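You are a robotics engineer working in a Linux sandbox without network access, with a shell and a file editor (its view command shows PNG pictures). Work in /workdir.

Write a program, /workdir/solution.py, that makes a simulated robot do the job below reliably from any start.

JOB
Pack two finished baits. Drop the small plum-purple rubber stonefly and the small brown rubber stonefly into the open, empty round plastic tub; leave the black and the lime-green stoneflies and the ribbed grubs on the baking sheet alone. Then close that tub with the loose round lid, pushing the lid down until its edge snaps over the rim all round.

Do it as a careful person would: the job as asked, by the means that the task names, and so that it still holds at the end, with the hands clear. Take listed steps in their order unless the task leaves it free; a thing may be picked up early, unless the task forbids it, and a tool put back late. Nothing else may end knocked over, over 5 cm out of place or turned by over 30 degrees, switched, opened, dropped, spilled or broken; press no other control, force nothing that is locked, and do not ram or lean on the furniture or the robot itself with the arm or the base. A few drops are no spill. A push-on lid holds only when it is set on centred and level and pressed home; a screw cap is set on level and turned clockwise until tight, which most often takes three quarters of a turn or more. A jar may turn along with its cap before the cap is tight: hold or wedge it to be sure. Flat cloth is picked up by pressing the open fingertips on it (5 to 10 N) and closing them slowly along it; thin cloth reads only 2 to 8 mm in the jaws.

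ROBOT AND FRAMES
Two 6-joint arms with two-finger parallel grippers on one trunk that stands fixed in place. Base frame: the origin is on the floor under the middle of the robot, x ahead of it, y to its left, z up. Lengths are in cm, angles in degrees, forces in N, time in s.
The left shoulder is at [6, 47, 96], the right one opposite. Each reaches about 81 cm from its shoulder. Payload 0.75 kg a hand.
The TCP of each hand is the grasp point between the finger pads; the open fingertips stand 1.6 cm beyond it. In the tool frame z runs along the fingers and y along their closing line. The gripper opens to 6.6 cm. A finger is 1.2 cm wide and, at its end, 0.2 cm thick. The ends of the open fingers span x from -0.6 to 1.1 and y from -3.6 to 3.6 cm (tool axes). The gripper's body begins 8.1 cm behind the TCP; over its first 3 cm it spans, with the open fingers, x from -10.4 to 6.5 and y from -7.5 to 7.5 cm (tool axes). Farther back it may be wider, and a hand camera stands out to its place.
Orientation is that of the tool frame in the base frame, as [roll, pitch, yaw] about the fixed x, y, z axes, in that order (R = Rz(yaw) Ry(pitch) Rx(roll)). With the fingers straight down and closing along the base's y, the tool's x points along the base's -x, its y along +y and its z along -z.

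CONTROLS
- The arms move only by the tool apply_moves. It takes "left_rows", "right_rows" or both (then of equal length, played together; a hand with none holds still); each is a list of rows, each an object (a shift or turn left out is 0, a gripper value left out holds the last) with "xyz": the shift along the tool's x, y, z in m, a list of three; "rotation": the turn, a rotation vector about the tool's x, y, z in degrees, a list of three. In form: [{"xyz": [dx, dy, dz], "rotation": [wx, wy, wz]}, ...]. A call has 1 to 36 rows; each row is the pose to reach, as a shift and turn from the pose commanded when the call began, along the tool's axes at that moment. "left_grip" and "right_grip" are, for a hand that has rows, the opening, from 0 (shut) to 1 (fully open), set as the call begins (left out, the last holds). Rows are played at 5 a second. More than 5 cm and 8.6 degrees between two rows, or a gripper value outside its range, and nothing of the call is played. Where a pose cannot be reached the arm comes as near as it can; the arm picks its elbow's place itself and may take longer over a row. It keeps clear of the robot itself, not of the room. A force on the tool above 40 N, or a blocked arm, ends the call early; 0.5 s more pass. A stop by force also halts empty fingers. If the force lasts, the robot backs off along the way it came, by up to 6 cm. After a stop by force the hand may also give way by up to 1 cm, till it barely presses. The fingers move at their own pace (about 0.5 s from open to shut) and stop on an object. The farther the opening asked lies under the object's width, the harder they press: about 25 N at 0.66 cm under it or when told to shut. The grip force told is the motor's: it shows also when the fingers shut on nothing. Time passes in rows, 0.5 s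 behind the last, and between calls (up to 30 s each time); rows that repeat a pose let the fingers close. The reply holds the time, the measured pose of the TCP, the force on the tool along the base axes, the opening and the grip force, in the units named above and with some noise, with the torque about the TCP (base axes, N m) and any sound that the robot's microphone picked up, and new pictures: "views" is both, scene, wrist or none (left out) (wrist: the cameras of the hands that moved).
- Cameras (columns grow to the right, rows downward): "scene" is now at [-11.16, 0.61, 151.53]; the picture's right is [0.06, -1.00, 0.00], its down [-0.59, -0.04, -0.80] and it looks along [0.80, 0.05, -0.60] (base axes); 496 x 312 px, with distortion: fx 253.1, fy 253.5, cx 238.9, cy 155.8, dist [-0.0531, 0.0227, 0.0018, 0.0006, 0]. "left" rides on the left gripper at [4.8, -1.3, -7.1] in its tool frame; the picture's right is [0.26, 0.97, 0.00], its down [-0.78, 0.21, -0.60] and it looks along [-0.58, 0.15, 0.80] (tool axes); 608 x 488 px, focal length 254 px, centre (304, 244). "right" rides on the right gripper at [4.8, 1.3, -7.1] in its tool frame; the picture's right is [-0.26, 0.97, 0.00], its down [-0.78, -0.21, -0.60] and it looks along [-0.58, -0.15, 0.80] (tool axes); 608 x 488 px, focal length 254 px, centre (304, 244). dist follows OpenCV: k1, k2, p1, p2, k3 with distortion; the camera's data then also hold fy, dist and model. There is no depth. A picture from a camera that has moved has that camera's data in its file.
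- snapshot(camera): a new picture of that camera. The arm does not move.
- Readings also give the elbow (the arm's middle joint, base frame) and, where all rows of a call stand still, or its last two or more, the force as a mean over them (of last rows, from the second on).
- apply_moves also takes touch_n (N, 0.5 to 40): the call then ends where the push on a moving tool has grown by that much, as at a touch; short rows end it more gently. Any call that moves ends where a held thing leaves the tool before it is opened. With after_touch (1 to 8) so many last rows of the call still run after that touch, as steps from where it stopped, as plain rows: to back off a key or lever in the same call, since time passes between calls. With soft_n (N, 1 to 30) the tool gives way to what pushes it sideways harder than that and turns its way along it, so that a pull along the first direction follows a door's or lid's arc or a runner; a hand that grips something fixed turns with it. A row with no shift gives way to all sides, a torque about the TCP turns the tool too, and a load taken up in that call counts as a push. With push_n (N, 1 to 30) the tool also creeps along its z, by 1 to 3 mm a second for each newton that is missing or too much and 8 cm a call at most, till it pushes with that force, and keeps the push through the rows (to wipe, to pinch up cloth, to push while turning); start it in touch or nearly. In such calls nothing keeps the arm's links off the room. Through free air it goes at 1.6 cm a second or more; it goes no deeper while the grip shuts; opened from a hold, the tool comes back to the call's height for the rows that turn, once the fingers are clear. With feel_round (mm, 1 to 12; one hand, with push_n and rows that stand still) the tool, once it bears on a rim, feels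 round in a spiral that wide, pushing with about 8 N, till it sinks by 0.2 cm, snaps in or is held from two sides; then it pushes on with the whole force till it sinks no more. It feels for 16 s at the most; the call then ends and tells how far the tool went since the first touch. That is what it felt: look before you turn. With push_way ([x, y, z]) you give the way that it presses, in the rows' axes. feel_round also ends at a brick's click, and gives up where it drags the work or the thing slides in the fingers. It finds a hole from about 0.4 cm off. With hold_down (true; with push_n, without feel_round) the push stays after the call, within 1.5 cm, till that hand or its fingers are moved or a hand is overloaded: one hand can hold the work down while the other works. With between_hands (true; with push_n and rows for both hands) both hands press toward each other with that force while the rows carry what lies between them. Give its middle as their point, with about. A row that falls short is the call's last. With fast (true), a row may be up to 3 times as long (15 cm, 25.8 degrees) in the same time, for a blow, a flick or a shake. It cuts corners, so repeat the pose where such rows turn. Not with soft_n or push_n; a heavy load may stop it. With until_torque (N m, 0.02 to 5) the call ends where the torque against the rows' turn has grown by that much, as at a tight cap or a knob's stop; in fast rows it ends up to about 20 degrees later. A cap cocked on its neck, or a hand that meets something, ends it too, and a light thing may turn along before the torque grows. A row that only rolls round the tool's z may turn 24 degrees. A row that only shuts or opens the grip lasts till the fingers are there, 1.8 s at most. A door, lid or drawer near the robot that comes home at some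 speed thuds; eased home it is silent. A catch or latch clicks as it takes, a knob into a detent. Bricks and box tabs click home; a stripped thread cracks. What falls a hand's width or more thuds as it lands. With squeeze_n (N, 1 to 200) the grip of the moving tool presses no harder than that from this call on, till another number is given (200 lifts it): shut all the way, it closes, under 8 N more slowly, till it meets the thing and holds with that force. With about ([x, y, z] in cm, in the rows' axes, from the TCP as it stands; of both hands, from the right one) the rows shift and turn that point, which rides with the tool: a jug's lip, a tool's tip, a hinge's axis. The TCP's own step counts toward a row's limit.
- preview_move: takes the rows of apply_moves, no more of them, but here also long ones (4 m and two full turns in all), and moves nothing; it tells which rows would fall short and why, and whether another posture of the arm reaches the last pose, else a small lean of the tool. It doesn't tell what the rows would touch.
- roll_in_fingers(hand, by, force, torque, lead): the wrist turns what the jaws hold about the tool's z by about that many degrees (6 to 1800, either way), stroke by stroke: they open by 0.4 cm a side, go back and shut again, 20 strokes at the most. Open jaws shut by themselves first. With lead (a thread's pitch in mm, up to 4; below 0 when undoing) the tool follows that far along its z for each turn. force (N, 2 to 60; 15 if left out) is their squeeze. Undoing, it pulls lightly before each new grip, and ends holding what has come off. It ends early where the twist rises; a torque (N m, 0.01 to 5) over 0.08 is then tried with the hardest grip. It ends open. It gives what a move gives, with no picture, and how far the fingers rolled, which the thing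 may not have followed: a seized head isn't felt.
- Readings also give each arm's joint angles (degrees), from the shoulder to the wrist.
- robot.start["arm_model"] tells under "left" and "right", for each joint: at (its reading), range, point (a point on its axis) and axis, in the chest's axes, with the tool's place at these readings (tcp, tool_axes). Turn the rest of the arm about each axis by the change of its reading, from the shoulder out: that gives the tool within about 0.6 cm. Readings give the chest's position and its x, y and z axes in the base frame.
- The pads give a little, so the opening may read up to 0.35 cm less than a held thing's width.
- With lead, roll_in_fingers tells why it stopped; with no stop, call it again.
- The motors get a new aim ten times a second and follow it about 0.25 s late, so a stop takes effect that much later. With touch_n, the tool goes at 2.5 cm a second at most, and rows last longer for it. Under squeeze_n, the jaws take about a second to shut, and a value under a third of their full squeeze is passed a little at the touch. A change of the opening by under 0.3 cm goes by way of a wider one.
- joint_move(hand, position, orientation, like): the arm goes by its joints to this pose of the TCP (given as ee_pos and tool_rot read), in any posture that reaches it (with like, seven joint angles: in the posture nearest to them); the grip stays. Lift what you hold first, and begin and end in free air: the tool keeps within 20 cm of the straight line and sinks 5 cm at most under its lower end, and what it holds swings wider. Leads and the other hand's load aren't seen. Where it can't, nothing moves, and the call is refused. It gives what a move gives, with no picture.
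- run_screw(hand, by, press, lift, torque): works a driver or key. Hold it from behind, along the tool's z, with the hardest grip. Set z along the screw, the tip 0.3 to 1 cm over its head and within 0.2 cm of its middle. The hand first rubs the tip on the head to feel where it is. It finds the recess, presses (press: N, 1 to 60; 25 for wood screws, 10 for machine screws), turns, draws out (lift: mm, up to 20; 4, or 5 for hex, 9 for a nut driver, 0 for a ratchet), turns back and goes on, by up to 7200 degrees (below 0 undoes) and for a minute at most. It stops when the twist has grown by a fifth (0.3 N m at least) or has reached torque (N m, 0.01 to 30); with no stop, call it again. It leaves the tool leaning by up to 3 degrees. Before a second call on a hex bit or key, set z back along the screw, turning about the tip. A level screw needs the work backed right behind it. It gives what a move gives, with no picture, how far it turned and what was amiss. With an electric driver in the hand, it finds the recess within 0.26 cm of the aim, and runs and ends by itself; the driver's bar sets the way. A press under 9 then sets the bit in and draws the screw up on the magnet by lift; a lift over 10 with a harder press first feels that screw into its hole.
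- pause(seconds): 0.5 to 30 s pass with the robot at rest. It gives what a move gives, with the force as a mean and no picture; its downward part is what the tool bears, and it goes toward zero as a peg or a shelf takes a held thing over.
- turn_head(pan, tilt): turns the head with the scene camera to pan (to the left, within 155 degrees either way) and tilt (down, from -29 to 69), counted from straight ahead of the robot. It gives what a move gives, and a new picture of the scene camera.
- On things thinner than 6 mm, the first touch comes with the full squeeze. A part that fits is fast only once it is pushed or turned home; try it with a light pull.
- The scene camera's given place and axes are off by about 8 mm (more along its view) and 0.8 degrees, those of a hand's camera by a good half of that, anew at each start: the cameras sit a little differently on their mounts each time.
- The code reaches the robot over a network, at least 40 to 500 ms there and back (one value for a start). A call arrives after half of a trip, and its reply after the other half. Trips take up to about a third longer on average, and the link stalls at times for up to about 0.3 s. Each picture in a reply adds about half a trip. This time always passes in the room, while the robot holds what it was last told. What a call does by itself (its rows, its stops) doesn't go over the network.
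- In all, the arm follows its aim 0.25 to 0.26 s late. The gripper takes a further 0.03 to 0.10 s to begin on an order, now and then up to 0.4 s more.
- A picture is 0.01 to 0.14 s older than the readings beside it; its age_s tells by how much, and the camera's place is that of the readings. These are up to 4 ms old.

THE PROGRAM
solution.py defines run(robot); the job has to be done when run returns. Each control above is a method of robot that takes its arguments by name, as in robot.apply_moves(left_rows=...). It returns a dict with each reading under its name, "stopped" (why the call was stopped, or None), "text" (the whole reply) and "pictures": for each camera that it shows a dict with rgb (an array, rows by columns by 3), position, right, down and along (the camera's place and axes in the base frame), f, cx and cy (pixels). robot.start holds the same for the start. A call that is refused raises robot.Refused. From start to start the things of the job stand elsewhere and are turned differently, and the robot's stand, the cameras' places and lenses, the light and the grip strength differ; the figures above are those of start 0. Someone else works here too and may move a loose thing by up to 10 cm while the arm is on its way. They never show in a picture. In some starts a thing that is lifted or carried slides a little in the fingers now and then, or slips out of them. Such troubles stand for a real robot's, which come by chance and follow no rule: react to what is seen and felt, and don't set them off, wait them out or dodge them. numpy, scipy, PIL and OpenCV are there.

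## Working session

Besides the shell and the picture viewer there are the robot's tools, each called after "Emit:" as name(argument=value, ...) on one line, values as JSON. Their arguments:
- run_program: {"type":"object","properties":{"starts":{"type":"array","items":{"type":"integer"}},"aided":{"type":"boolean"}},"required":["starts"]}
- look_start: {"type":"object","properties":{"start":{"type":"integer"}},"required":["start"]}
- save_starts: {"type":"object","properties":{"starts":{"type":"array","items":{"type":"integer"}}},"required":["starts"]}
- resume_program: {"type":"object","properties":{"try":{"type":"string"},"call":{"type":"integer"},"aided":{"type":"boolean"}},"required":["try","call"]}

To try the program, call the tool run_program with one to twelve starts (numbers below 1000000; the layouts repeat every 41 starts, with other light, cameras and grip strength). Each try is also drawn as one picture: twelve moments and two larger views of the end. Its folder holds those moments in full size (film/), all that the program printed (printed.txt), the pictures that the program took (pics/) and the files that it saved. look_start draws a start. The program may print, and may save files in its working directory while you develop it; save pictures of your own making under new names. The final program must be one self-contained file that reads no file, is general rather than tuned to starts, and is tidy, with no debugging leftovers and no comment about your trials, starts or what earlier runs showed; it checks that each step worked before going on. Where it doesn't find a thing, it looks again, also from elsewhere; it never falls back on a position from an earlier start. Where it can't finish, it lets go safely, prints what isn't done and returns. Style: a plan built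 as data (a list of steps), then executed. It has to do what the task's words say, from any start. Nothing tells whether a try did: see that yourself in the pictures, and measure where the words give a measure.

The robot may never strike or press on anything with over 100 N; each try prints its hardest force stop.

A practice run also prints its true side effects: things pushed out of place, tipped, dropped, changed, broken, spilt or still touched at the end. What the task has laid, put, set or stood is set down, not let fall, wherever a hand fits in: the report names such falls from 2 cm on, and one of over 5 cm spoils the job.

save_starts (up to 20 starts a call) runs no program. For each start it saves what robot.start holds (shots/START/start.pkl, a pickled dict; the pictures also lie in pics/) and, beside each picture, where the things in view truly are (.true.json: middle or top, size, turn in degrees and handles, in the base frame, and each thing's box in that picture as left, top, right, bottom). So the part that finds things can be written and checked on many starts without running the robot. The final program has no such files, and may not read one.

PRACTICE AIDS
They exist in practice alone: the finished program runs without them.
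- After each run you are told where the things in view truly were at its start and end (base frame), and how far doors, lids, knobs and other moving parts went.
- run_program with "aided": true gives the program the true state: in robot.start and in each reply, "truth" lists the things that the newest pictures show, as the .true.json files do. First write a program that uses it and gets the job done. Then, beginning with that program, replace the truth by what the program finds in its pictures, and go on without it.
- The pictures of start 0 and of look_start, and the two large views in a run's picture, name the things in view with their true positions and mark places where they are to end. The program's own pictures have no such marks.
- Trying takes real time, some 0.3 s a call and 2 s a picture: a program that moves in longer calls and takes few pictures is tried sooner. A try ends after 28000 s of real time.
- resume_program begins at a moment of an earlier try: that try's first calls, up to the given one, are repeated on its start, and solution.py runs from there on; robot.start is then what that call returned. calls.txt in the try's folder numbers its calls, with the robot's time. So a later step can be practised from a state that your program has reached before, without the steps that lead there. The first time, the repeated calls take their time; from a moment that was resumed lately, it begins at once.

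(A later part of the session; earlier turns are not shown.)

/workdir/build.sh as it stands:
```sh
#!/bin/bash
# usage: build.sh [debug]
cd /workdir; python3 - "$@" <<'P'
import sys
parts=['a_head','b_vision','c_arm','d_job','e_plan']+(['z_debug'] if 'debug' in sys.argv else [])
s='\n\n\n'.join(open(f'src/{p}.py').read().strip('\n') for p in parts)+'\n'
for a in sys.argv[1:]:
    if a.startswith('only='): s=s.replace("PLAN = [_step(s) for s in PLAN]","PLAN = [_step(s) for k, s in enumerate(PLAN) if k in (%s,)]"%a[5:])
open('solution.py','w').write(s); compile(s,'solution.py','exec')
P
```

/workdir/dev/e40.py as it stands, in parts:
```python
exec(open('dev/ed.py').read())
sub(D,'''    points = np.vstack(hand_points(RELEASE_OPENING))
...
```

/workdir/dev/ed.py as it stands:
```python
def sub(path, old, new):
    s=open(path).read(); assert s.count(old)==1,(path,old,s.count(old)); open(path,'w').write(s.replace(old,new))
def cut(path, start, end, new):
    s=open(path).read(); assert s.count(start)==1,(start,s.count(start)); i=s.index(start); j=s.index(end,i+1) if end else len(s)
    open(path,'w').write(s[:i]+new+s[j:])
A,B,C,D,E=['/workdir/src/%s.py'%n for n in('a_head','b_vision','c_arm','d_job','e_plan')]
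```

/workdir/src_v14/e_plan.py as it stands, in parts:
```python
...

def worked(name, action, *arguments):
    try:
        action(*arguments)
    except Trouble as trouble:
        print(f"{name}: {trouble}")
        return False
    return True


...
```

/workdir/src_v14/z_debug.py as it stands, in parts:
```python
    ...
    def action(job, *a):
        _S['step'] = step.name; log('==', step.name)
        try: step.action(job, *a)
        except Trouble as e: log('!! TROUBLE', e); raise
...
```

Emit:
run_program(starts=[130,172,173,177,182,187,188,192,186,174], aided=true)

```text
start 130: the program ran to its end; ended at 319 s after 148 calls; force stops 0; side effects: none; picture: runs/072_start130/film.png
truly, at the start (base frame, cm): plum stonefly middle [44.5, 4.1, 94.3], turned -81.0 degrees; bait tub middle [45.3, -7.5, 97.0], turned -44.0 degrees; brown stonefly middle [49.1, 8.0, 94.3], turned 47.0 degrees; tub lid middle [52.0, -25.0, 94.6], turned -90.0 degrees; hook drawer middle [53.6, -9.6, 83.5], slid to 0.0 (shut 0.0, open 30.0)
truly, at the end (base frame, cm): plum stonefly middle [43.7, -7.5, 94.7], turned -49.0 degrees; bait tub middle [44.2, -7.8, 97.0], turned -43.0 degrees; brown stonefly middle [46.3, -9.2, 94.7], turned 118.0 degrees; tool drawer middle [53.6, -52.4, 83.5], slid to 0.0 (shut 0.0, open 30.0)
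truly, parts that move: hook drawer slides from 0 (shut) to 300 (open) mm: 0 at the start, 0 to 0 on the way, 0 at the end; tool drawer slides from 0 (shut) to 300 (open) mm: 0 at the start, 0 to 0 on the way, 0 at the end
pick up the plum stonefly: the plum stonefly is no longer where it was
done

start 172: the program ran to its end; ended at 411 s after 171 calls; force stops 0; side effects: none; picture: runs/072_start172/film.png
truly, at the start (base frame, cm): plum stonefly middle [52.8, 20.7, 94.3], turned 42.0 degrees; bait tub middle [50.9, 1.5, 97.0], turned -153.0 degrees; brown stonefly middle [39.9, 12.0, 94.3], turned -160.0 degrees; tool drawer middle [53.6, -42.4, 83.5], slid to 0.0 (shut 0.0, open 30.0); tub lid middle [52.0, -15.0, 94.6], turned -90.0 degrees
truly, at the end (base frame, cm): bait tub middle [49.7, 2.3, 97.0], turned -152.0 degrees; tool drawer middle [53.6, -42.4, 83.5], slid to 0.0 (shut 0.0, open 30.0)
truly, parts that move: tool drawer slides from 0 (shut) to 300 (open) mm: 0 at the start, 0 to 0 on the way, 0 at the end; hook drawer slides from 0 (shut) to 300 (open) mm: 0 at the start, 0 to 0 on the way, 0 at the end
done

start 173: the program ran to its end; ended at 287 s after 133 calls; force stops 0; side effects: none; picture: runs/072_start173/film.png
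truly, at the start (base frame, cm): plum stonefly middle [52.5, 13.5, 94.3], turned -157.0 degrees; bait tub middle [41.6, 12.4, 97.0], turned 7.0 degrees; brown stonefly middle [32.0, 19.1, 94.3], turned 58.0 degrees; tool drawer middle [48.6, -37.4, 83.5], slid to 0.0 (shut 0.0, open 30.0); tub lid middle [47.0, -10.0, 94.6], turned -90.0 degrees; jug cap middle [66.9, 12.0, 101.2], turned -90.0 degrees; hook drawer middle [48.6, 5.4, 83.5], slid to 0.0 (shut 0.0, open 30.0); tub lid middle [67.9, 9.7, 99.9], turned -90.0 degrees; plastisol puck middle [67.9, 9.7, 96.7], turned -90.0 degrees; bait tub middle [67.9, 9.7, 97.4], turned -90.0 degrees
truly, at the end (base frame, cm): bait tub middle [40.6, 12.7, 97.0], turned 8.0 degrees; tub lid middle [40.6, 12.7, 99.6], turned -70.0 degrees; tool drawer middle [48.6, -37.4, 83.5], slid to 0.0 (shut 0.0, open 30.0)
truly, parts that move: tool drawer slides from 0 (shut) to 300 (open) mm: 0 at the start, 0 to 0 on the way, 0 at the end; hook drawer slides from 0 (shut) to 300 (open) mm: 0 at the start, 0 to 0 on the way, 0 at the end
done

start 177: the program ran to its end; ended at 360 s after 153 calls; force stops 0; side effects: none; picture: runs/072_start177/film.png
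truly, at the start (base frame, cm): plum stonefly middle [33.9, 13.0, 94.3], turned -75.0 degrees; bait tub middle [34.0, -8.1, 97.0], turned -121.0 degrees; brown stonefly middle [44.7, 13.6, 94.3], turned 108.0 degrees; tub lid middle [42.0, -25.0, 94.6], turned -90.0 degrees; hook drawer middle [43.6, -9.6, 83.5], slid to 0.0 (shut 0.0, open 30.0); jug cap middle [61.9, -3.0, 101.2], turned -90.0 degrees; tub lid middle [62.9, -5.3, 99.9], turned -90.0 degrees; plastisol puck middle [62.9, -5.3, 96.7], turned -90.0 degrees; bait tub middle [62.9, -5.3, 97.4], turned -90.0 degrees
truly, at the end (base frame, cm): plum stonefly middle [33.3, -7.9, 94.7], turned -56.0 degrees; bait tub middle [33.2, -8.1, 97.0], turned -120.0 degrees; brown stonefly middle [32.9, -11.2, 94.7], turned 158.0 degrees; tool drawer middle [43.6, -52.4, 83.5], slid to 0.0 (shut 0.0, open 30.0); tub lid middle [33.2, -8.1, 99.6], turned -87.0 degrees
truly, parts that move: hook drawer slides from 0 (shut) to 300 (open) mm: 0 at the start, 0 to 0 on the way, 0 at the end; tool drawer slides from 0 (shut) to 300 (open) mm: 0 at the start, 0 to 0 on the way, 0 at the end
pick up the plum stonefly: the plum stonefly is no longer where it was
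done

start 182: the program ran to its end; ended at 297 s after 140 calls; force stops 0; side effects: none; picture: runs/072_start182/film.png
truly, at the start (base frame, cm): plum stonefly middle [40.5, 6.9, 94.3], turned 12.0 degrees; bait tub middle [38.0, -2.4, 97.0], turned 41.0 degrees; brown stonefly middle [52.7, 14.8, 94.3], turned 41.0 degrees; tub lid middle [47.0, -20.0, 94.6], turned -90.0 degrees; hook drawer middle [48.6, -4.6, 83.5], slid to 0.0 (shut 0.0, open 30.0)
truly, at the end (base frame, cm): plum stonefly middle [38.1, -3.9, 94.7], turned -63.0 degrees; bait tub middle [37.7, -2.5, 97.0], turned 41.0 degrees; brown stonefly middle [36.2, -3.1, 94.7], turned -67.0 degrees; tool drawer middle [48.6, -47.4, 83.5], slid to 0.0 (shut 0.0, open 30.0)
truly, parts that move: hook drawer slides from 0 (shut) to 300 (open) mm: 0 at the start, 0 to 0 on the way, 0 at the end; tool drawer slides from 0 (shut) to 300 (open) mm: 0 at the start, 0 to 0 on the way, 0 at the end
done

start 187: the program ran to its end; ended at 301 s after 146 calls; force stops 0; side effects: none; picture: runs/072_start187/film.png
truly, at the start (base frame, cm): plum stonefly middle [33.6, 5.7, 94.3], turned 91.0 degrees; bait tub middle [40.6, -8.8, 97.0], turned 113.0 degrees; tub lid middle [42.0, -25.0, 94.6], turned -90.0 degrees; hook drawer middle [43.6, -9.6, 83.5], slid to 0.0 (shut 0.0, open 30.0); jug cap middle [61.9, -3.0, 101.2], turned -90.0 degrees; tub lid middle [62.9, -5.3, 99.9], turned -90.0 degrees; plastisol puck middle [62.9, -5.3, 96.7], turned -90.0 degrees; bait tub middle [62.9, -5.3, 97.4], turned -90.0 degrees; amber grub middle [65.3, -23.8, 94.9]
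truly, at the end (base frame, cm): plum stonefly middle [37.8, -2.1, 94.7], turned 55.0 degrees; bait tub middle [37.6, -3.4, 97.0], turned 111.0 degrees; brown stonefly middle [38.6, -5.5, 94.7], turned 119.0 degrees; tool drawer middle [43.6, -52.4, 83.5], slid to 0.0 (shut 0.0, open 30.0)
truly, parts that move: hook drawer slides from 0 (shut) to 300 (open) mm: 0 at the start, 0 to 0 on the way, 0 at the end; tool drawer slides from 0 (shut) to 300 (open) mm: 0 at the start, 0 to 0 on the way, 0 at the end
done

start 188: the program ran to its end; ended at 308 s after 143 calls; force stops 0; side effects: none; picture: runs/072_start188/film.png
truly, at the start (base frame, cm): plum stonefly middle [36.9, -6.8, 94.3], turned 129.0 degrees; bait tub middle [45.2, -7.5, 97.0], turned 93.0 degrees; brown stonefly middle [44.4, 14.3, 94.3], turned -133.0 degrees; tub lid middle [42.0, -25.0, 94.6], turned -90.0 degrees; hook drawer middle [43.6, -9.6, 83.5], slid to 0.0 (shut 0.0, open 30.0); jug cap middle [61.9, -3.0, 101.2], turned -90.0 degrees; tub lid middle [62.9, -5.3, 99.9], turned -90.0 degrees; plastisol puck middle [62.9, -5.3, 96.7], turned -90.0 degrees; bait tub middle [62.9, -5.3, 97.4], turned -90.0 degrees
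truly, at the end (base frame, cm): bait tub middle [43.8, -7.2, 97.0], turned 95.0 degrees; brown stonefly middle [44.5, -8.5, 94.7], turned 169.0 degrees; tool drawer middle [43.6, -52.4, 83.5], slid to 0.0 (shut 0.0, open 30.0)
truly, parts that move: hook drawer slides from 0 (shut) to 300 (open) mm: 0 at the start, 0 to 0 on the way, 0 at the end; tool drawer slides from 0 (shut) to 300 (open) mm: 0 at the start, 0 to 0 on the way, 0 at the end
done

start 192: the program ran to its end; ended at 258 s after 132 calls; force stops 0; side effects: none; picture: runs/072_start192/film.png
truly, at the start (base frame, cm): plum stonefly middle [48.7, 15.3, 94.3], turned -64.0 degrees; bait tub middle [35.9, -5.9, 97.0], turned 61.0 degrees; tub lid middle [42.0, -25.0, 94.6], turned -90.0 degrees; hook drawer middle [43.6, -9.6, 83.5], slid to 0.0 (shut 0.0, open 30.0); jug cap middle [61.9, -3.0, 101.2], turned -90.0 degrees; tub lid middle [62.9, -5.3, 99.9], turned -90.0 degrees; plastisol puck middle [62.9, -5.3, 96.7], turned -90.0 degrees; bait tub middle [62.9, -5.3, 97.4], turned -90.0 degrees; amber grub middle [65.3, -23.8, 94.9]
truly, at the end (base frame, cm): bait tub middle [35.2, -5.6, 97.0], turned 62.0 degrees; brown stonefly middle [35.9, -4.6, 94.7], turned 51.0 degrees; tool drawer middle [43.6, -52.4, 83.5], slid to 0.0 (shut 0.0, open 30.0)
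truly, parts that move: hook drawer slides from 0 (shut) to 300 (open) mm: 0 at the start, 0 to 0 on the way, 0 at the end; tool drawer slides from 0 (shut) to 300 (open) mm: 0 at the start, 0 to 0 on the way, 0 at the end
done

start 186: the program ran to its end; ended at 250 s after 134 calls; force stops 0; side effects: none; picture: runs/072_start186/film.png
truly, at the start (base frame, cm): bait tub middle [32.9, 13.9, 97.0], turned -152.0 degrees; brown stonefly middle [35.6, 38.8, 94.3], turned -107.0 degrees; jug cap middle [61.9, 22.0, 101.2], turned -90.0 degrees; tub lid middle [62.9, 19.7, 99.9], turned -90.0 degrees; tub lid middle [42.0, 0.0, 94.6], turned -90.0 degrees; hook drawer middle [43.6, 15.4, 83.5], slid to 0.0 (shut 0.0, open 30.0); tool drawer middle [43.6, -27.4, 83.5], slid to 0.0 (shut 0.0, open 30.0); plastisol puck middle [62.9, 19.7, 96.7], turned -90.0 degrees; bait tub middle [62.9, 19.7, 97.4], turned -90.0 degrees; chartreuse colorant bottle middle [56.0, -77.0, 100.3], turned -90.0 degrees; spare measuring cup middle [42.0, -85.4, 99.8], turned 10.0 degrees
truly, at the end (base frame, cm): bait tub middle [32.4, 13.4, 97.0], turned -152.0 degrees; tub lid middle [32.4, 13.4, 99.6], turned -72.0 degrees; chartreuse bottle cap middle [56.0, -77.0, 108.0], turned -90.0 degrees; tool drawer middle [43.6, -27.4, 83.5], slid to 0.0 (shut 0.0, open 30.0); chartreuse colorant bottle middle [56.0, -77.0, 100.3], turned -90.0 degrees; jug cap middle [61.9, 22.0, 101.2], turned -90.0 degrees; spare measuring cup middle [42.0, -85.4, 99.8], turned 10.0 degrees
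truly, parts that move: hook drawer slides from 0 (shut) to 300 (open) mm: 0 at the start, 0 to 0 on the way, 0 at the end; tool drawer slides from 0 (shut) to 300 (open) mm: 0 at the start, 0 to 0 on the way, 0 at the end
done

start 174: the program ran to its end; ended at 325 s after 152 calls; force stops 0; side effects: none; picture: runs/072_start174/film.png
truly, at the start (base frame, cm): plum stonefly middle [41.2, 4.1, 94.3], turned -145.0 degrees; bait tub middle [47.8, -10.4, 97.0], turned -69.0 degrees; brown stonefly middle [37.2, 9.7, 94.3], turned -73.0 degrees; tub lid middle [47.0, -30.0, 94.6], turned -90.0 degrees; hook drawer middle [48.6, -14.6, 83.5], slid to 0.0 (shut 0.0, open 30.0); jug cap middle [66.9, -8.0, 101.2], turned -90.0 degrees; tub lid middle [67.9, -10.3, 99.9], turned -90.0 degrees; plastisol puck middle [67.9, -10.3, 96.7], turned -90.0 degrees; bait tub middle [67.9, -10.3, 97.4], turned -90.0 degrees
truly, at the end (base frame, cm): plum stonefly middle [46.8, -10.5, 94.7], turned -141.0 degrees; bait tub middle [47.0, -10.7, 97.0], turned -66.0 degrees; brown stonefly middle [48.8, -9.9, 94.7], turned -133.0 degrees; tool drawer middle [48.6, -57.4, 83.5], slid to 0.0 (shut 0.0, open 30.0); tub lid middle [47.0, -10.7, 99.6], turned -89.0 degrees
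truly, parts that move: hook drawer slides from 0 (shut) to 300 (open) mm: 0 at the start, 0 to 0 on the way, 0 at the end; tool drawer slides from 0 (shut) to 300 (open) mm: 0 at the start, 0 to 0 on the way, 0 at the end
done
```

```bash
cd /workdir; python3 dev/sum.py runs/072* | cut -c1-250; grep -n "snapshot\|turn_head\|==" runs/072_start187/log.txt | cut -c1-150 | head -14; for d in runs/072*; do echo $d $(grep -h "heard" $d/log.txt | sed 's/.*heard/heard/' | cut -c1-50 | tr '\n' ';') $(grep snapshot $d/log.txt | tail -1 | cut -c1-170); done
```

```text
072_start130 t319 <pick up the pl: the plum stonefly is no longer where it was> op0.65 0.0,0.0,2.7/0 m1.1 [-0.1 0.3] stray [-0.8 -0.4] P SNAP done
072_start172 t411 op0.75 0.2,-0.2,3.0/6 m0.4 [3.8 -3.6] stray [0.1 -0.1] 0.0,0.0,2.7/0 m1.1 [-0.3 0.1] stray [-0.7 0.8] P SNAP P done
072_start173 t287 op0.8 0.0,0.0,2.7/0 m0.9 [-0.9 -0.3] stray [-0.3 0.4] SNAP P done
072_start174 t325 op0.67 0.0,0.1,2.7/0 m0.7 [-0.3 0.3] stray [-0.4 0. ] P SNAP P done
072_start177 t359 <pick up the pl: the plum stonefly is no longer where it was> op0.74 0.0,0.0,2.7/0 m0.8 [-0.8 0.2] stray [-0.2 0.2] SNAP P done
072_start182 t297 op0.71 0.0,0.1,2.7/0 m0.2 [-0.7 -0.4] stray [0.1 0.3] SNAP P done
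072_start186 t250 op0.88 0.0,0.3,2.7/0 m0.6 [-0.4 -1.5] stray [-0.1 0.8] SNAP P done
072_start187 t301 op0.65 0.0,0.1,2.7/0 m1.0 [-0.5 -0.2] stray [-0.6 0.2] SNAP P done
072_start188 t308 op0.7 -0.2,0.1,2.7/0 m1.4 [-0.6 -0.2] stray [-1. 0.4] P SNAP P done
072_start192 t258 op0.72 0.0,0.0,2.7/0 m1.3 [-1.2 0.5] stray [-0.6 0.2] SNAP P done
1:== find the things
8:#5 turn_head None pl[33.6, 5.7, 94.3] y91 tub[40.6, -8.8, 97.0] t0 lid[42.0, -25.0, 94.6] t0
15:== look into the tub
18:#7 snapshot right pl[33.6, 5.7, 94.3] y91 tub[40.6, -8.8, 97.0] t0 lid[42.0, -25.0, 94.6] t0
23:== pick up the plum stonefly
28:#10 snapshot left pl[33.6, 5.7, 94.3] y91 tub[40.6, -8.8, 97.0] t0 br[37.4, 14.9, 94.3] y108 lid[42.0, -25.0, 94.6] t0
35:#13 snapshot right pl[33.6, 5.7, 94.3] y91 tub[38.6, -3.7, 97.0] t0 br[37.4, 14.9, 94.3] y108 lid[42.0, -25.0, 94.6] t0
41:#16 snapshot right pl[33.6, 5.7, 94.3] y91 tub[38.6, -3.7, 97.0] t0 br[37.4, 14.9, 94.3] y108 lid[42.0, -25.0, 94.6] t0
51:#23 snapshot right pl[33.6, 5.7, 94.3] y91 tub[38.6, -3.7, 97.0] t0 br[37.4, 14.9, 94.3] y108 lid[42.0, -25.0, 94.6] t0
63:== drop the plum stonefly
66:#33 snapshot right pl[38.9, -9.9, 108.0] y49 tub[38.7, -3.7, 97.0] t0 br[37.4, 14.9, 94.3] y108 lid[42.0, -25.0, 94.6] t0
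75:#35 snapshot right pl[36.7, -5.8, 108.2] y54 tub[38.7, -3.7, 97.0] t0 br[37.4, 14.9, 94.3] y108 lid[42.0, -25.0, 94.6] t0
92:#44 snapshot right pl[38.8, -2.4, 94.7] y55 tub[38.6, -3.7, 97.0] t0 br[37.4, 14.9, 94.3] y108 lid[42.0, -25.0, 94.6] t0
97:== pick up the brown stonefly
runs/072_start130 heard: snap; #140 snapshot right pl[43.7, -7.5, 94.7] y-49 tub[44.2, -7.8, 97.0] t0 br[46.3, -9.3, 94.7] y118 lid[44.2, -7.8, 99.7] t0
runs/072_start172 heard: snap; #162 snapshot left pl[50.2, 1.9, 94.7] y-47 tub[49.8, 2.1, 97.0] t0 br[49.5, 2.6, 95.4] y140 lid[49.7, 2.1, 99.7] t0
runs/072_start173 heard: snap; #125 snapshot left pl[42.2, 11.2, 94.7] y130 tub[40.7, 12.6, 97.0] t0 br[40.8, 11.6, 94.7] y126 lid[40.7, 12.6, 99.7] t0
runs/072_start174 heard: snap; #144 snapshot right pl[46.8, -10.4, 94.7] y-141 tub[47.1, -10.6, 97.0] t0 br[48.8, -9.8, 94.7] y-133 lid[47.1, -10.6, 99.7] t0
runs/072_start177 heard: snap; #143 snapshot right pl[33.4, -7.6, 94.7] y-56 tub[33.3, -7.8, 97.0] t0 br[33.1, -10.9, 94.7] y158 lid[33.3, -7.8, 99.7] t0
runs/072_start182 heard: snap; #132 snapshot right pl[38.2, -3.7, 94.7] y-62 tub[37.8, -2.4, 97.0] t0 br[36.3, -2.9, 94.7] y-67 lid[37.8, -2.3, 99.7] t0
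runs/072_start186 heard: snap; #126 snapshot left pl[31.0, 13.5, 94.7] y-53 tub[32.6, 13.0, 97.0] t0 br[32.9, 12.2, 94.7] y-72 lid[32.6, 13.3, 99.7] t0
runs/072_start187 heard: snap; #138 snapshot right pl[37.8, -2.0, 94.7] y55 tub[37.6, -3.4, 97.0] t0 br[38.6, -5.5, 94.7] y119 lid[37.6, -3.3, 99.7] t0
runs/072_start188 heard: snap; #135 snapshot right pl[45.4, -5.4, 94.7] y-130 tub[44.0, -7.0, 97.0] t0 br[44.7, -8.3, 94.7] y169 lid[43.7, -7.0, 99.7] t0
runs/072_start192 heard: snap; #124 snapshot right pl[37.1, -6.7, 94.7] y-61 tub[35.2, -5.6, 97.0] t0 br[35.8, -4.6, 94.7] y51 lid[35.2, -5.6, 99.7] t0
```

```bash
cd /workdir; cat src/b_vision.py
```

```text
# ---------------------------------------------------------------- pictures

Round = namedtuple("Round", "foot axis support")  # support: share of the outline seen
Fly = namedtuple("Fly", "kind place yaw score inland")  # inland: a shift clear of an edge
Edge = namedtuple("Edge", "point inward")


def standing(foot):
    return Round(foot, UP, 1.0)


def sample(image, uv):
    return map_coordinates(image, [uv[..., 1], uv[..., 0]], order=1, mode="nearest")


def ramp(x, low, high):
    return np.clip((x - low) / (high - low), 0, 1)


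def disc(diameter):
    size = int(diameter) // 2 * 2 + 1
    return cv2.getStructuringElement(cv2.MORPH_ELLIPSE, (size, size))


class View:
    """A picture with its camera; `hidden` marks the pixels that the hand covers."""

    def __init__(self, picture, position=None, axes=None):
        self.lens = picture
        self.position = np.array(picture["position"] if position is None else position, float)
        self.axes = camera_axes(picture) if axes is None else axes
        self.rgb = picture["rgb"].astype(np.float32)
        self.smooth = cv2.GaussianBlur(self.rgb, (0, 0), 0.8)
        red, blue = self.smooth[..., 0], self.smooth[..., 2]
        self.warmth = (red - blue) / (red + blue + 20)
        self.value = self.smooth.max(2)
        self.blue = blue
        wood = (self.warmth > 0.13) & (self.value > 120)
        self.wood_warmth = np.median(self.warmth[wood]) if wood.any() else 0.3
        self.wood_value = np.percentile(self.value[wood], 70) if wood.any() else 220.0
        self.wood = ramp(self.warmth / self.wood_warmth, 0.35, 0.65) * ramp(
            self.value / self.wood_value, 0.25, 0.4)
        self.hidden = np.zeros(self.value.shape, np.uint8)

    def project(self, points):
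        """Pixels of the points; those behind the camera land far outside the picture."""
        local = (np.asarray(points, float) - self.position) @ self.axes
        depth = np.maximum(local[..., 2], 0.05)
        x, y = local[..., 0] / depth, local[..., 1] / depth
        if self.lens.get("dist") is not None:
            k1, k2, p1, p2, k3 = self.lens["dist"]
            r2 = np.minimum(x * x + y * y, 3.0)
            gain = 1 + r2 * (k1 + r2 * (k2 + r2 * k3))
            x, y = (x * gain + 2 * p1 * x * y + p2 * (r2 + 2 * x * x),
                    y * gain + p1 * (r2 + 2 * y * y) + 2 * p2 * x * y)
        return np.stack([self.lens["cx"] + self.lens["f"] * x,
                         self.lens["cy"] + self.lens.get("fy", self.lens["f"]) * y], -1)

    def sees(self, uv):
        rows, columns = self.value.shape
        inside = ((uv > 2) & (uv < [columns - 3, rows - 3])).all(-1)
        return inside & (sample(self.hidden.astype(np.float32), uv) < 0.01)

    def hide(self, points):
        """Marks the convex hull of the points as covered."""
        uv = np.clip(self.project(points), -5000, 5000).astype(np.int32)
        mask = cv2.fillConvexPoly(np.zeros_like(self.hidden), cv2.convexHull(uv), 1)
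        self.hidden |= cv2.dilate(mask, disc(7))

    def level_by(self, thing):
        """Turns the camera about the foot of `thing` so that this stands upright."""
        rotation = tilt_to(thing.axis).T
        self.position = thing.foot + rotation @ (self.position - thing.foot)
        self.axes = rotation @ self.axes


def camera_axes(picture):
    return np.column_stack([picture["right"], picture["down"], picture["along"]])


def finger_corners(side, opening, back):
    """A finger's outline: from `back` cm behind its end, round the end, and back."""
    near = np.array([TIP_X[0], side * opening / 2, TIP[2]])
    far = np.array([TIP_X[1], side * opening / 2, TIP[2]])
    return np.array([near + back * np.array([FLARE[0], side * FLARE[1], -1]), near,
                     far, far + back * np.array([FLARE[2], 0, -1])])


def mount_offset(view, opening):
    """How far a hand camera truly sits from its given place, judged by the fingers' edges.

    `view` is in the tool frame. Returns the offset and the contrast that it explains.
    """
    points, ahead = [], []
    for side in (-1, 1):
        corners = finger_corners(side, opening, 1.5)[::side]
        for (a, b), t in product(zip(corners, corners[1:]), np.linspace(0.1, 0.9, 8)):
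            points.append(a + (b - a) * t)
            ahead.append(a + (b - a) * (t + 0.01))
    shade = np.log(view.rgb.max(2) + 15)
    best = np.zeros(3)
    for half, step, gap in ((1.6, 0.2, 4.0), (0.3, 0.06, 1.5), (0.08, 0.02, 1.0)):
        offsets = best + grid(*[span(half, step)] * 3)
        uv = view.project(np.array(points) - offsets[:, None])
        along = view.project(np.array(ahead) - offsets[:, None]) - uv
        out = unit(along[..., ::-1]) * [-gap, gap]
        blurred = gaussian_filter(shade, gap / 2)
        contrast = np.tanh((sample(blurred, uv + out) - sample(blurred, uv - out)) / 0.9).mean(1)
        best = offsets[contrast.argmax()]
    return best, contrast.max()


def spot_round(view, shape, feet):
    """The foot among `feet` at which `shape` best stands out from bare wood, and its score."""
    directions = circles(((1, 0),), 20)[:, :2]
    uv = view.project(feet[:, None] + circles(shape[0][:1] + shape[-1][-1:], 24))
    outline = np.take_along_axis(uv, (uv @ directions.T).argmax(1)[..., None], 1)
    middle = outline.mean(1, keepdims=True)

    def ring(scale):
        pixels = middle + scale * (outline - middle)
        return pixels, view.sees(pixels)

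    def mean(image, scale):
        pixels, seen = ring(scale)
        return (sample(image, pixels) * seen).sum(1) / (seen.sum(1) + 1.5)

    plastic = (1 - view.wood) * ramp(view.value / view.wood_value, 0.18, 0.3)
    if shape is TUB:
        colour = plastic * ramp(view.blue / view.wood_value, 0.95, 0.75) * ramp(
            view.warmth / view.wood_warmth, 0.25, -0.05)
    else:
        colour = plastic * ramp(view.blue / view.wood_value, 0.5, 0.8)
    score = (mean(colour, 0.87) * (mean(plastic, 0.6) + mean(plastic, 0.3)) / 2
             * (mean(view.wood, 1.17) + mean(view.wood, 1.35)) / 2)
    return feet[score.argmax()], score.max()


def hull_samples(view, body):
    """Points of `body` at even angles of sight round its outline, with the normals there."""
    uv = np.clip(view.project(body), -3000, 3000).astype(np.float32)
    order = cv2.convexHull(uv, returnPoints=False)[:, 0]
    order = np.r_[order, order[0]]
    angles = np.linalg.norm(np.diff(unit(body[order] - view.position), axis=0), axis=1)
    way = np.r_[0, np.cumsum(angles)]
    steps = (np.arange(160) + 0.5) / 160 * way[-1]
    k = np.searchsorted(way, steps) - 1
    share = ((steps - way[k]) / angles[k])[:, None]
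    return (body[order[k]] * (1 - share) + body[order[k + 1]] * share,
            unit(np.diff(uv[order], axis=0)[k, ::-1] * [1, -1]))


def contours(view, shape, foot, axis):
    """Points on the outline of `shape` and on its parts' near upper edges, with their normals."""
    def sampled(rings):
        return hull_samples(view, foot + circles(rings, 90) @ tilt_to(axis).T)

    hulls = [sampled(part) for part in shape]
    points, normals = (np.vstack(column) for column in zip(*hulls))
    beyond = view.project(points) + 0.3 * normals
    outer = np.all([(beyond @ n.T - (view.project(p) * n).sum(1)).max(1) > 0 for p, n in hulls], 0)
    edges = [(points[outer], normals[outer])]
    for part in shape:
        points, normals = (column[::2] for column in sampled(part[-1:]))
        near = ((points - foot - part[-1][1] * axis) * (view.position - points)).sum(1) > 0
        edges.append((points[near], normals[near]))
    return (np.vstack(column) for column in zip(*edges))


def edge_profiles(view, uv, normals, steps):
    """At `steps` pixels along each normal: the change of colour, and how like an outline it is."""
    lines = uv[:, None] + steps[:, None] * normals[:, None]
    inner, outer = lines - normals[:, None], lines + normals[:, None]
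    change = np.linalg.norm([sample(plane, outer) - sample(plane, inner)
                             for plane in view.smooth.transpose(2, 0, 1)], axis=0)
    inner, outer = 3 * inner - 2 * lines, 3 * outer - 2 * lines
    return change, (np.tanh(change / 35) * view.sees(inner) * view.sees(outer)
                    * (1 - 0.8 * sample(view.wood, inner)) * (0.7 + 0.3 * sample(view.wood, outer)))


def doubt(sideways, height, tilt):
    """The five ways in which a standing thing may be off: rows of a shift and a turn."""
    return np.eye(5, 6) * [sideways, sideways, height, tilt, tilt, 0]


def fit_round(view, shape, guess, doubts, pivot=None):
    """Fits the pose of `shape` to its outline: first by a narrowing search, then finely.

    The rows of `doubts` tell how far the `guess` may be off; their turns are about `pivot`.
    """
    pivot, random = guess.foot if pivot is None else pivot, np.random.default_rng(0)
    offset, spread, support = np.zeros(5), np.eye(5), 0.0  # in units of the doubts

    def moved(offset):
        shift, rotation = offset @ doubts[:, :3], turn(offset @ doubts[:, 3:])
        return pivot + shift + rotation @ (guess.foot - pivot), rotation @ guess.axis

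    for searching in [True] * 7 + [False] * 4:
        points, normals = contours(view, shape, *moved(offset))
        uv = view.project(points)
        motions = [row[:3] + np.radians(np.cross(row[3:], points - pivot)) for row in doubts]
        slopes = np.column_stack([((view.project(points + 0.01 * motion) - uv) * normals).sum(1)
                                  for motion in motions]) * 100
        rows = np.arange(len(uv))
        if searching:
            trials = random.multivariate_normal(np.zeros(5), spread, 2000)
            shifts = np.clip(trials @ slopes.T, -40, 40)
            reach = np.ceil(abs(shifts).max())
            likeness = edge_profiles(view, uv, normals, span(reach, 0.5))[1]
            likeness = gaussian_filter1d(likeness, 0.5 + 0.5 * shifts.std(), axis=1)
            score = likeness[rows, np.round(2 * (shifts + reach)).astype(int)].mean(1)
            best = trials[np.argsort(score - 0.003 * ((offset + trials) ** 2).sum(1))[-60:]]
            offset, spread = offset + best.mean(0), 1.5 * np.cov(best.T)
        else:
            steps = span(2.5, 0.1)
            change, likeness = edge_profiles(view, uv, normals, steps)
            crest = (change > np.roll(change, 1, 1)) & (change >= np.roll(change, -1, 1))
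            likeness = likeness * crest * (abs(steps) < 2.45)
            peak = (likeness / (1 + (steps / 2) ** 2)).argmax(1)
            gaps, found = steps[peak], likeness[rows, peak]
            weighted = slopes.T * found / (1 + (gaps / 0.7) ** 2) / 2
            offset += np.linalg.solve(weighted @ slopes + np.eye(5), weighted @ gaps - offset)
            support = np.mean((found > 0.25) & (abs(gaps) < 1.0))
    return Round(*moved(offset), support)


def find_round(view, shape, near, radius, height_doubt, tilt_doubt):
    """The lid or the tub within `radius` of the foot point `near`, or None."""
    offsets = grid(span(radius, 1.0), span(radius, 1.0), [0.0])
    feet, best = near + offsets[flat_distance(offsets, 0 * UP) <= radius], Round(near, UP, 0.0)
    for rise in height_doubt * np.array([0, 1.5, -1.5, 3, -3]):
        foot, score = spot_round(view, shape, feet + rise * UP)
        if score > 0.15:
            found = fit_round(view, shape, standing(foot), doubt(0.8, height_doubt, tilt_doubt))
            best = found if found.support > best.support + 0.05 else best
        if best.support > CLEAR:
            break
    return best if best.support > 0.3 else None


def fit_held_lid(view, guess, hand):
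    """The lid in the fingers of the `hand`, where it may have drooped or swung aside."""
    sideways, across, along = hand.axes.T
    doubts = np.zeros((5, 6))
    doubts[:3, :3] = 0.25 * sideways, 0.08 * across, 0.15 * along
    doubts[3:, 3:] = 5 * sideways, along
    ahead = unit(along - (along @ guess.axis) * guess.axis)
    pivot = guess.foot - LID_RADIUS * ahead + LID_HEIGHT / 2 * guess.axis
    return fit_round(view, LID, guess, doubts, pivot)


def find_front_edge(view, near, yaws, farthest):
    """The nearest line on the robot's side of `near` at which the lit bench top ends."""
    shade = np.log(cv2.GaussianBlur(view.rgb[..., 0], (0, 0), 0.6) + 10)
    distances, sideways = np.arange(-1, farthest, 0.1), span(24, 1.0)
    best = None
    for yaw in yaws:
        inward, along = heading(yaw), heading(yaw + 90)
        uv = view.project(near - distances[:, None, None] * inward + sideways[:, None] * along)
        light, wood, seen = sample(shade, uv), sample(view.wood, uv), view.sees(uv)
        seen = seen[:-8] & seen[8:]
        lit = wood * (light > np.log(0.7 * view.wood_value))
        drop = np.clip(light[:-8] - light[8:], -0.3, 0.3) * lit[:-8] * seen
        strength = drop.sum(1) / (seen.sum(1) + 10)
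        weight = np.convolve(strength, np.ones(7) / 7, "same") * (1 - distances[4:-4] / 80)
        k = weight.argmax()
        if strength[k] > 0.035 and (best is None or weight[k] > best[0]):
            best = weight[k], Edge(near - distances[k + 4] * inward, inward)


def top_view(view, middle, half, scale):
    """The level square round `middle` as if seen from above: places, log colours, wood, seen."""
    axis = span(half, 1 / scale)
    places = (middle + grid(axis, axis, [0.0])).reshape(len(axis), -1, 3)
    uv = np.clip(view.project(places), -10, 2000).astype(np.float32)
    colours, wood = (cv2.remap(image.astype(np.float32), uv, None, cv2.INTER_LINEAR)
                     for image in (view.rgb, view.wood))
    return places, np.log(cv2.GaussianBlur(colours, (0, 0), scale / 10) + 5), wood, view.sees(uv)


def match_oval(image, yaw, scale):
    """How like a fly's oval along `yaw` the image is at each place, and how strongly so."""
    axis = np.arange(-int(2.4 * scale), int(2.4 * scale) + 1) / scale
    along, across = (grid(axis, axis) @ about_z(yaw)[:2, :2]).T.reshape(2, len(axis), -1)
    window = ramp(np.hypot(along / 2.4, across / 1.5), 1.0, 0.8)
    window /= window.sum()
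    oval = ramp(np.hypot(along / 1.5, across / 0.55), 1.3, 0.6)
    oval -= (window * oval).sum()
    oval_spread, joint = (window * oval ** 2).sum(), cv2.filter2D(image, -1, window * oval)
    spread = cv2.filter2D(image ** 2, -1, window) - cv2.filter2D(image, -1, window) ** 2
    return joint / np.sqrt((abs(spread) + 1e-3) * oval_spread), joint / oval_spread


def closed(image, diameter):
    """The image with its dark spots filled in, where they are narrower than `diameter`."""
    return cv2.morphologyEx(image, cv2.MORPH_CLOSE, disc(diameter))


def find_flies(view, middle, half, least=0.6):
    """The stoneflies within `half` of `middle`: dark, grainy ovals amid bare wood."""
    scale, yaws = min(10, 150 / half), np.arange(0, 180, 10)
    places, top, wood, seen = top_view(view, middle + 0.4 * UP, half + 2, scale)
    light, bench = top[..., :2].mean(2) * seen, closed(wood * seen, 2.6 * scale)
    dark = (closed(light, 2.6 * scale) - light) * bench * seen
    detail = dark - cv2.GaussianBlur(dark, (0, 0), scale / 5)
    likeness, depth = np.stack([match_oval(dark, yaw, scale) for yaw in yaws], 1)
    scores = likeness * ramp(depth, 0.05, 0.35)
    best, flies = scores.max(0) * (seen & (flat_distance(places, middle) < half)), []
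    for row, column in np.argwhere((best > least) & (best == cv2.dilate(best, disc(3 * scale)))):
        place = at_height(places[row, column], middle[2])
        away = flat_distance(places, place)
        if seen[away < 2].mean() < 0.7:
            continue
        core, ring = seen & (away < 0.5), seen & (abs(away - 1.8) < 0.3)
        bare = ring & (wood > 0.5) & (dark < dark[core].mean() / 2)
        score = (best[row, column] * ramp(detail[seen & (away < 1)].std(), 0.005, 0.045)
                 * ramp(bare.sum() / ring.sum(), 0.45, 0.65))
        if score > least:
            red, green, blue = np.median(top[bare], axis=0) - top[core].mean(0)
            kind = "plum" if green - (red + blue) / 2 > 0.22 * green else "brown"
            beyond = ring & (bench < 0.5)
            overlap = 1 - np.cos(np.pi * beyond.sum() / ring.sum())
            inland = overlap * flat((place - places[beyond]).mean(0)) if beyond.any() else 0 * UP
            flies.append(Fly(kind, place, yaws[scores[:, row, column].argmax()], score, inland))
    return flies


def find_flies_in_tub(view, foot):
    """The stoneflies' offsets from the tub's `foot` by kind, by how they differ from its floor."""
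    places, top, _, seen = top_view(view, foot + 0.7 * UP, TUB_RADIUS + 1, 10)
    floor = seen & (flat_distance(places, foot) < TUB_FLOOR_RADIUS + 0.3)
    if not floor.any():
        return {}
    red, green, blue = (top[floor] - np.median(top[floor], axis=0)).T
    patches = {"plum": (red - green > 0.22) & (blue > green - 0.05)}
    around = (cv2.medianBlur((top * 40).astype(np.uint8), 25) + 0.5) / 40
    red, green, blue = (top - around)[floor].T
    patches["brown"] = (green - blue > 0.13) & (green < 0.1)
    return {kind: places[floor][patch].mean(0) - foot for kind, patch in patches.items()
            if patch.sum() > 25}
```

```bash
cd /workdir; cat > dev/e41.py <<'E'
exec(open('dev/ed.py').read())
sub(E,'''def worked(name, action, *arguments):
    try:
        action(*arguments)
    except Trouble as trouble:
''','''def worked(name, action, *arguments):
    """Does the action; a picture that defeats the reckoning counts as a trouble like any other."""
    try:
        action(*arguments)
    except (Trouble, ValueError, IndexError, cv2.error) as trouble:
''')
E
python3 dev/e41.py; ./build.sh; python3 dev/lint.py; ./build.sh debug
```

```text
1463 lines
```

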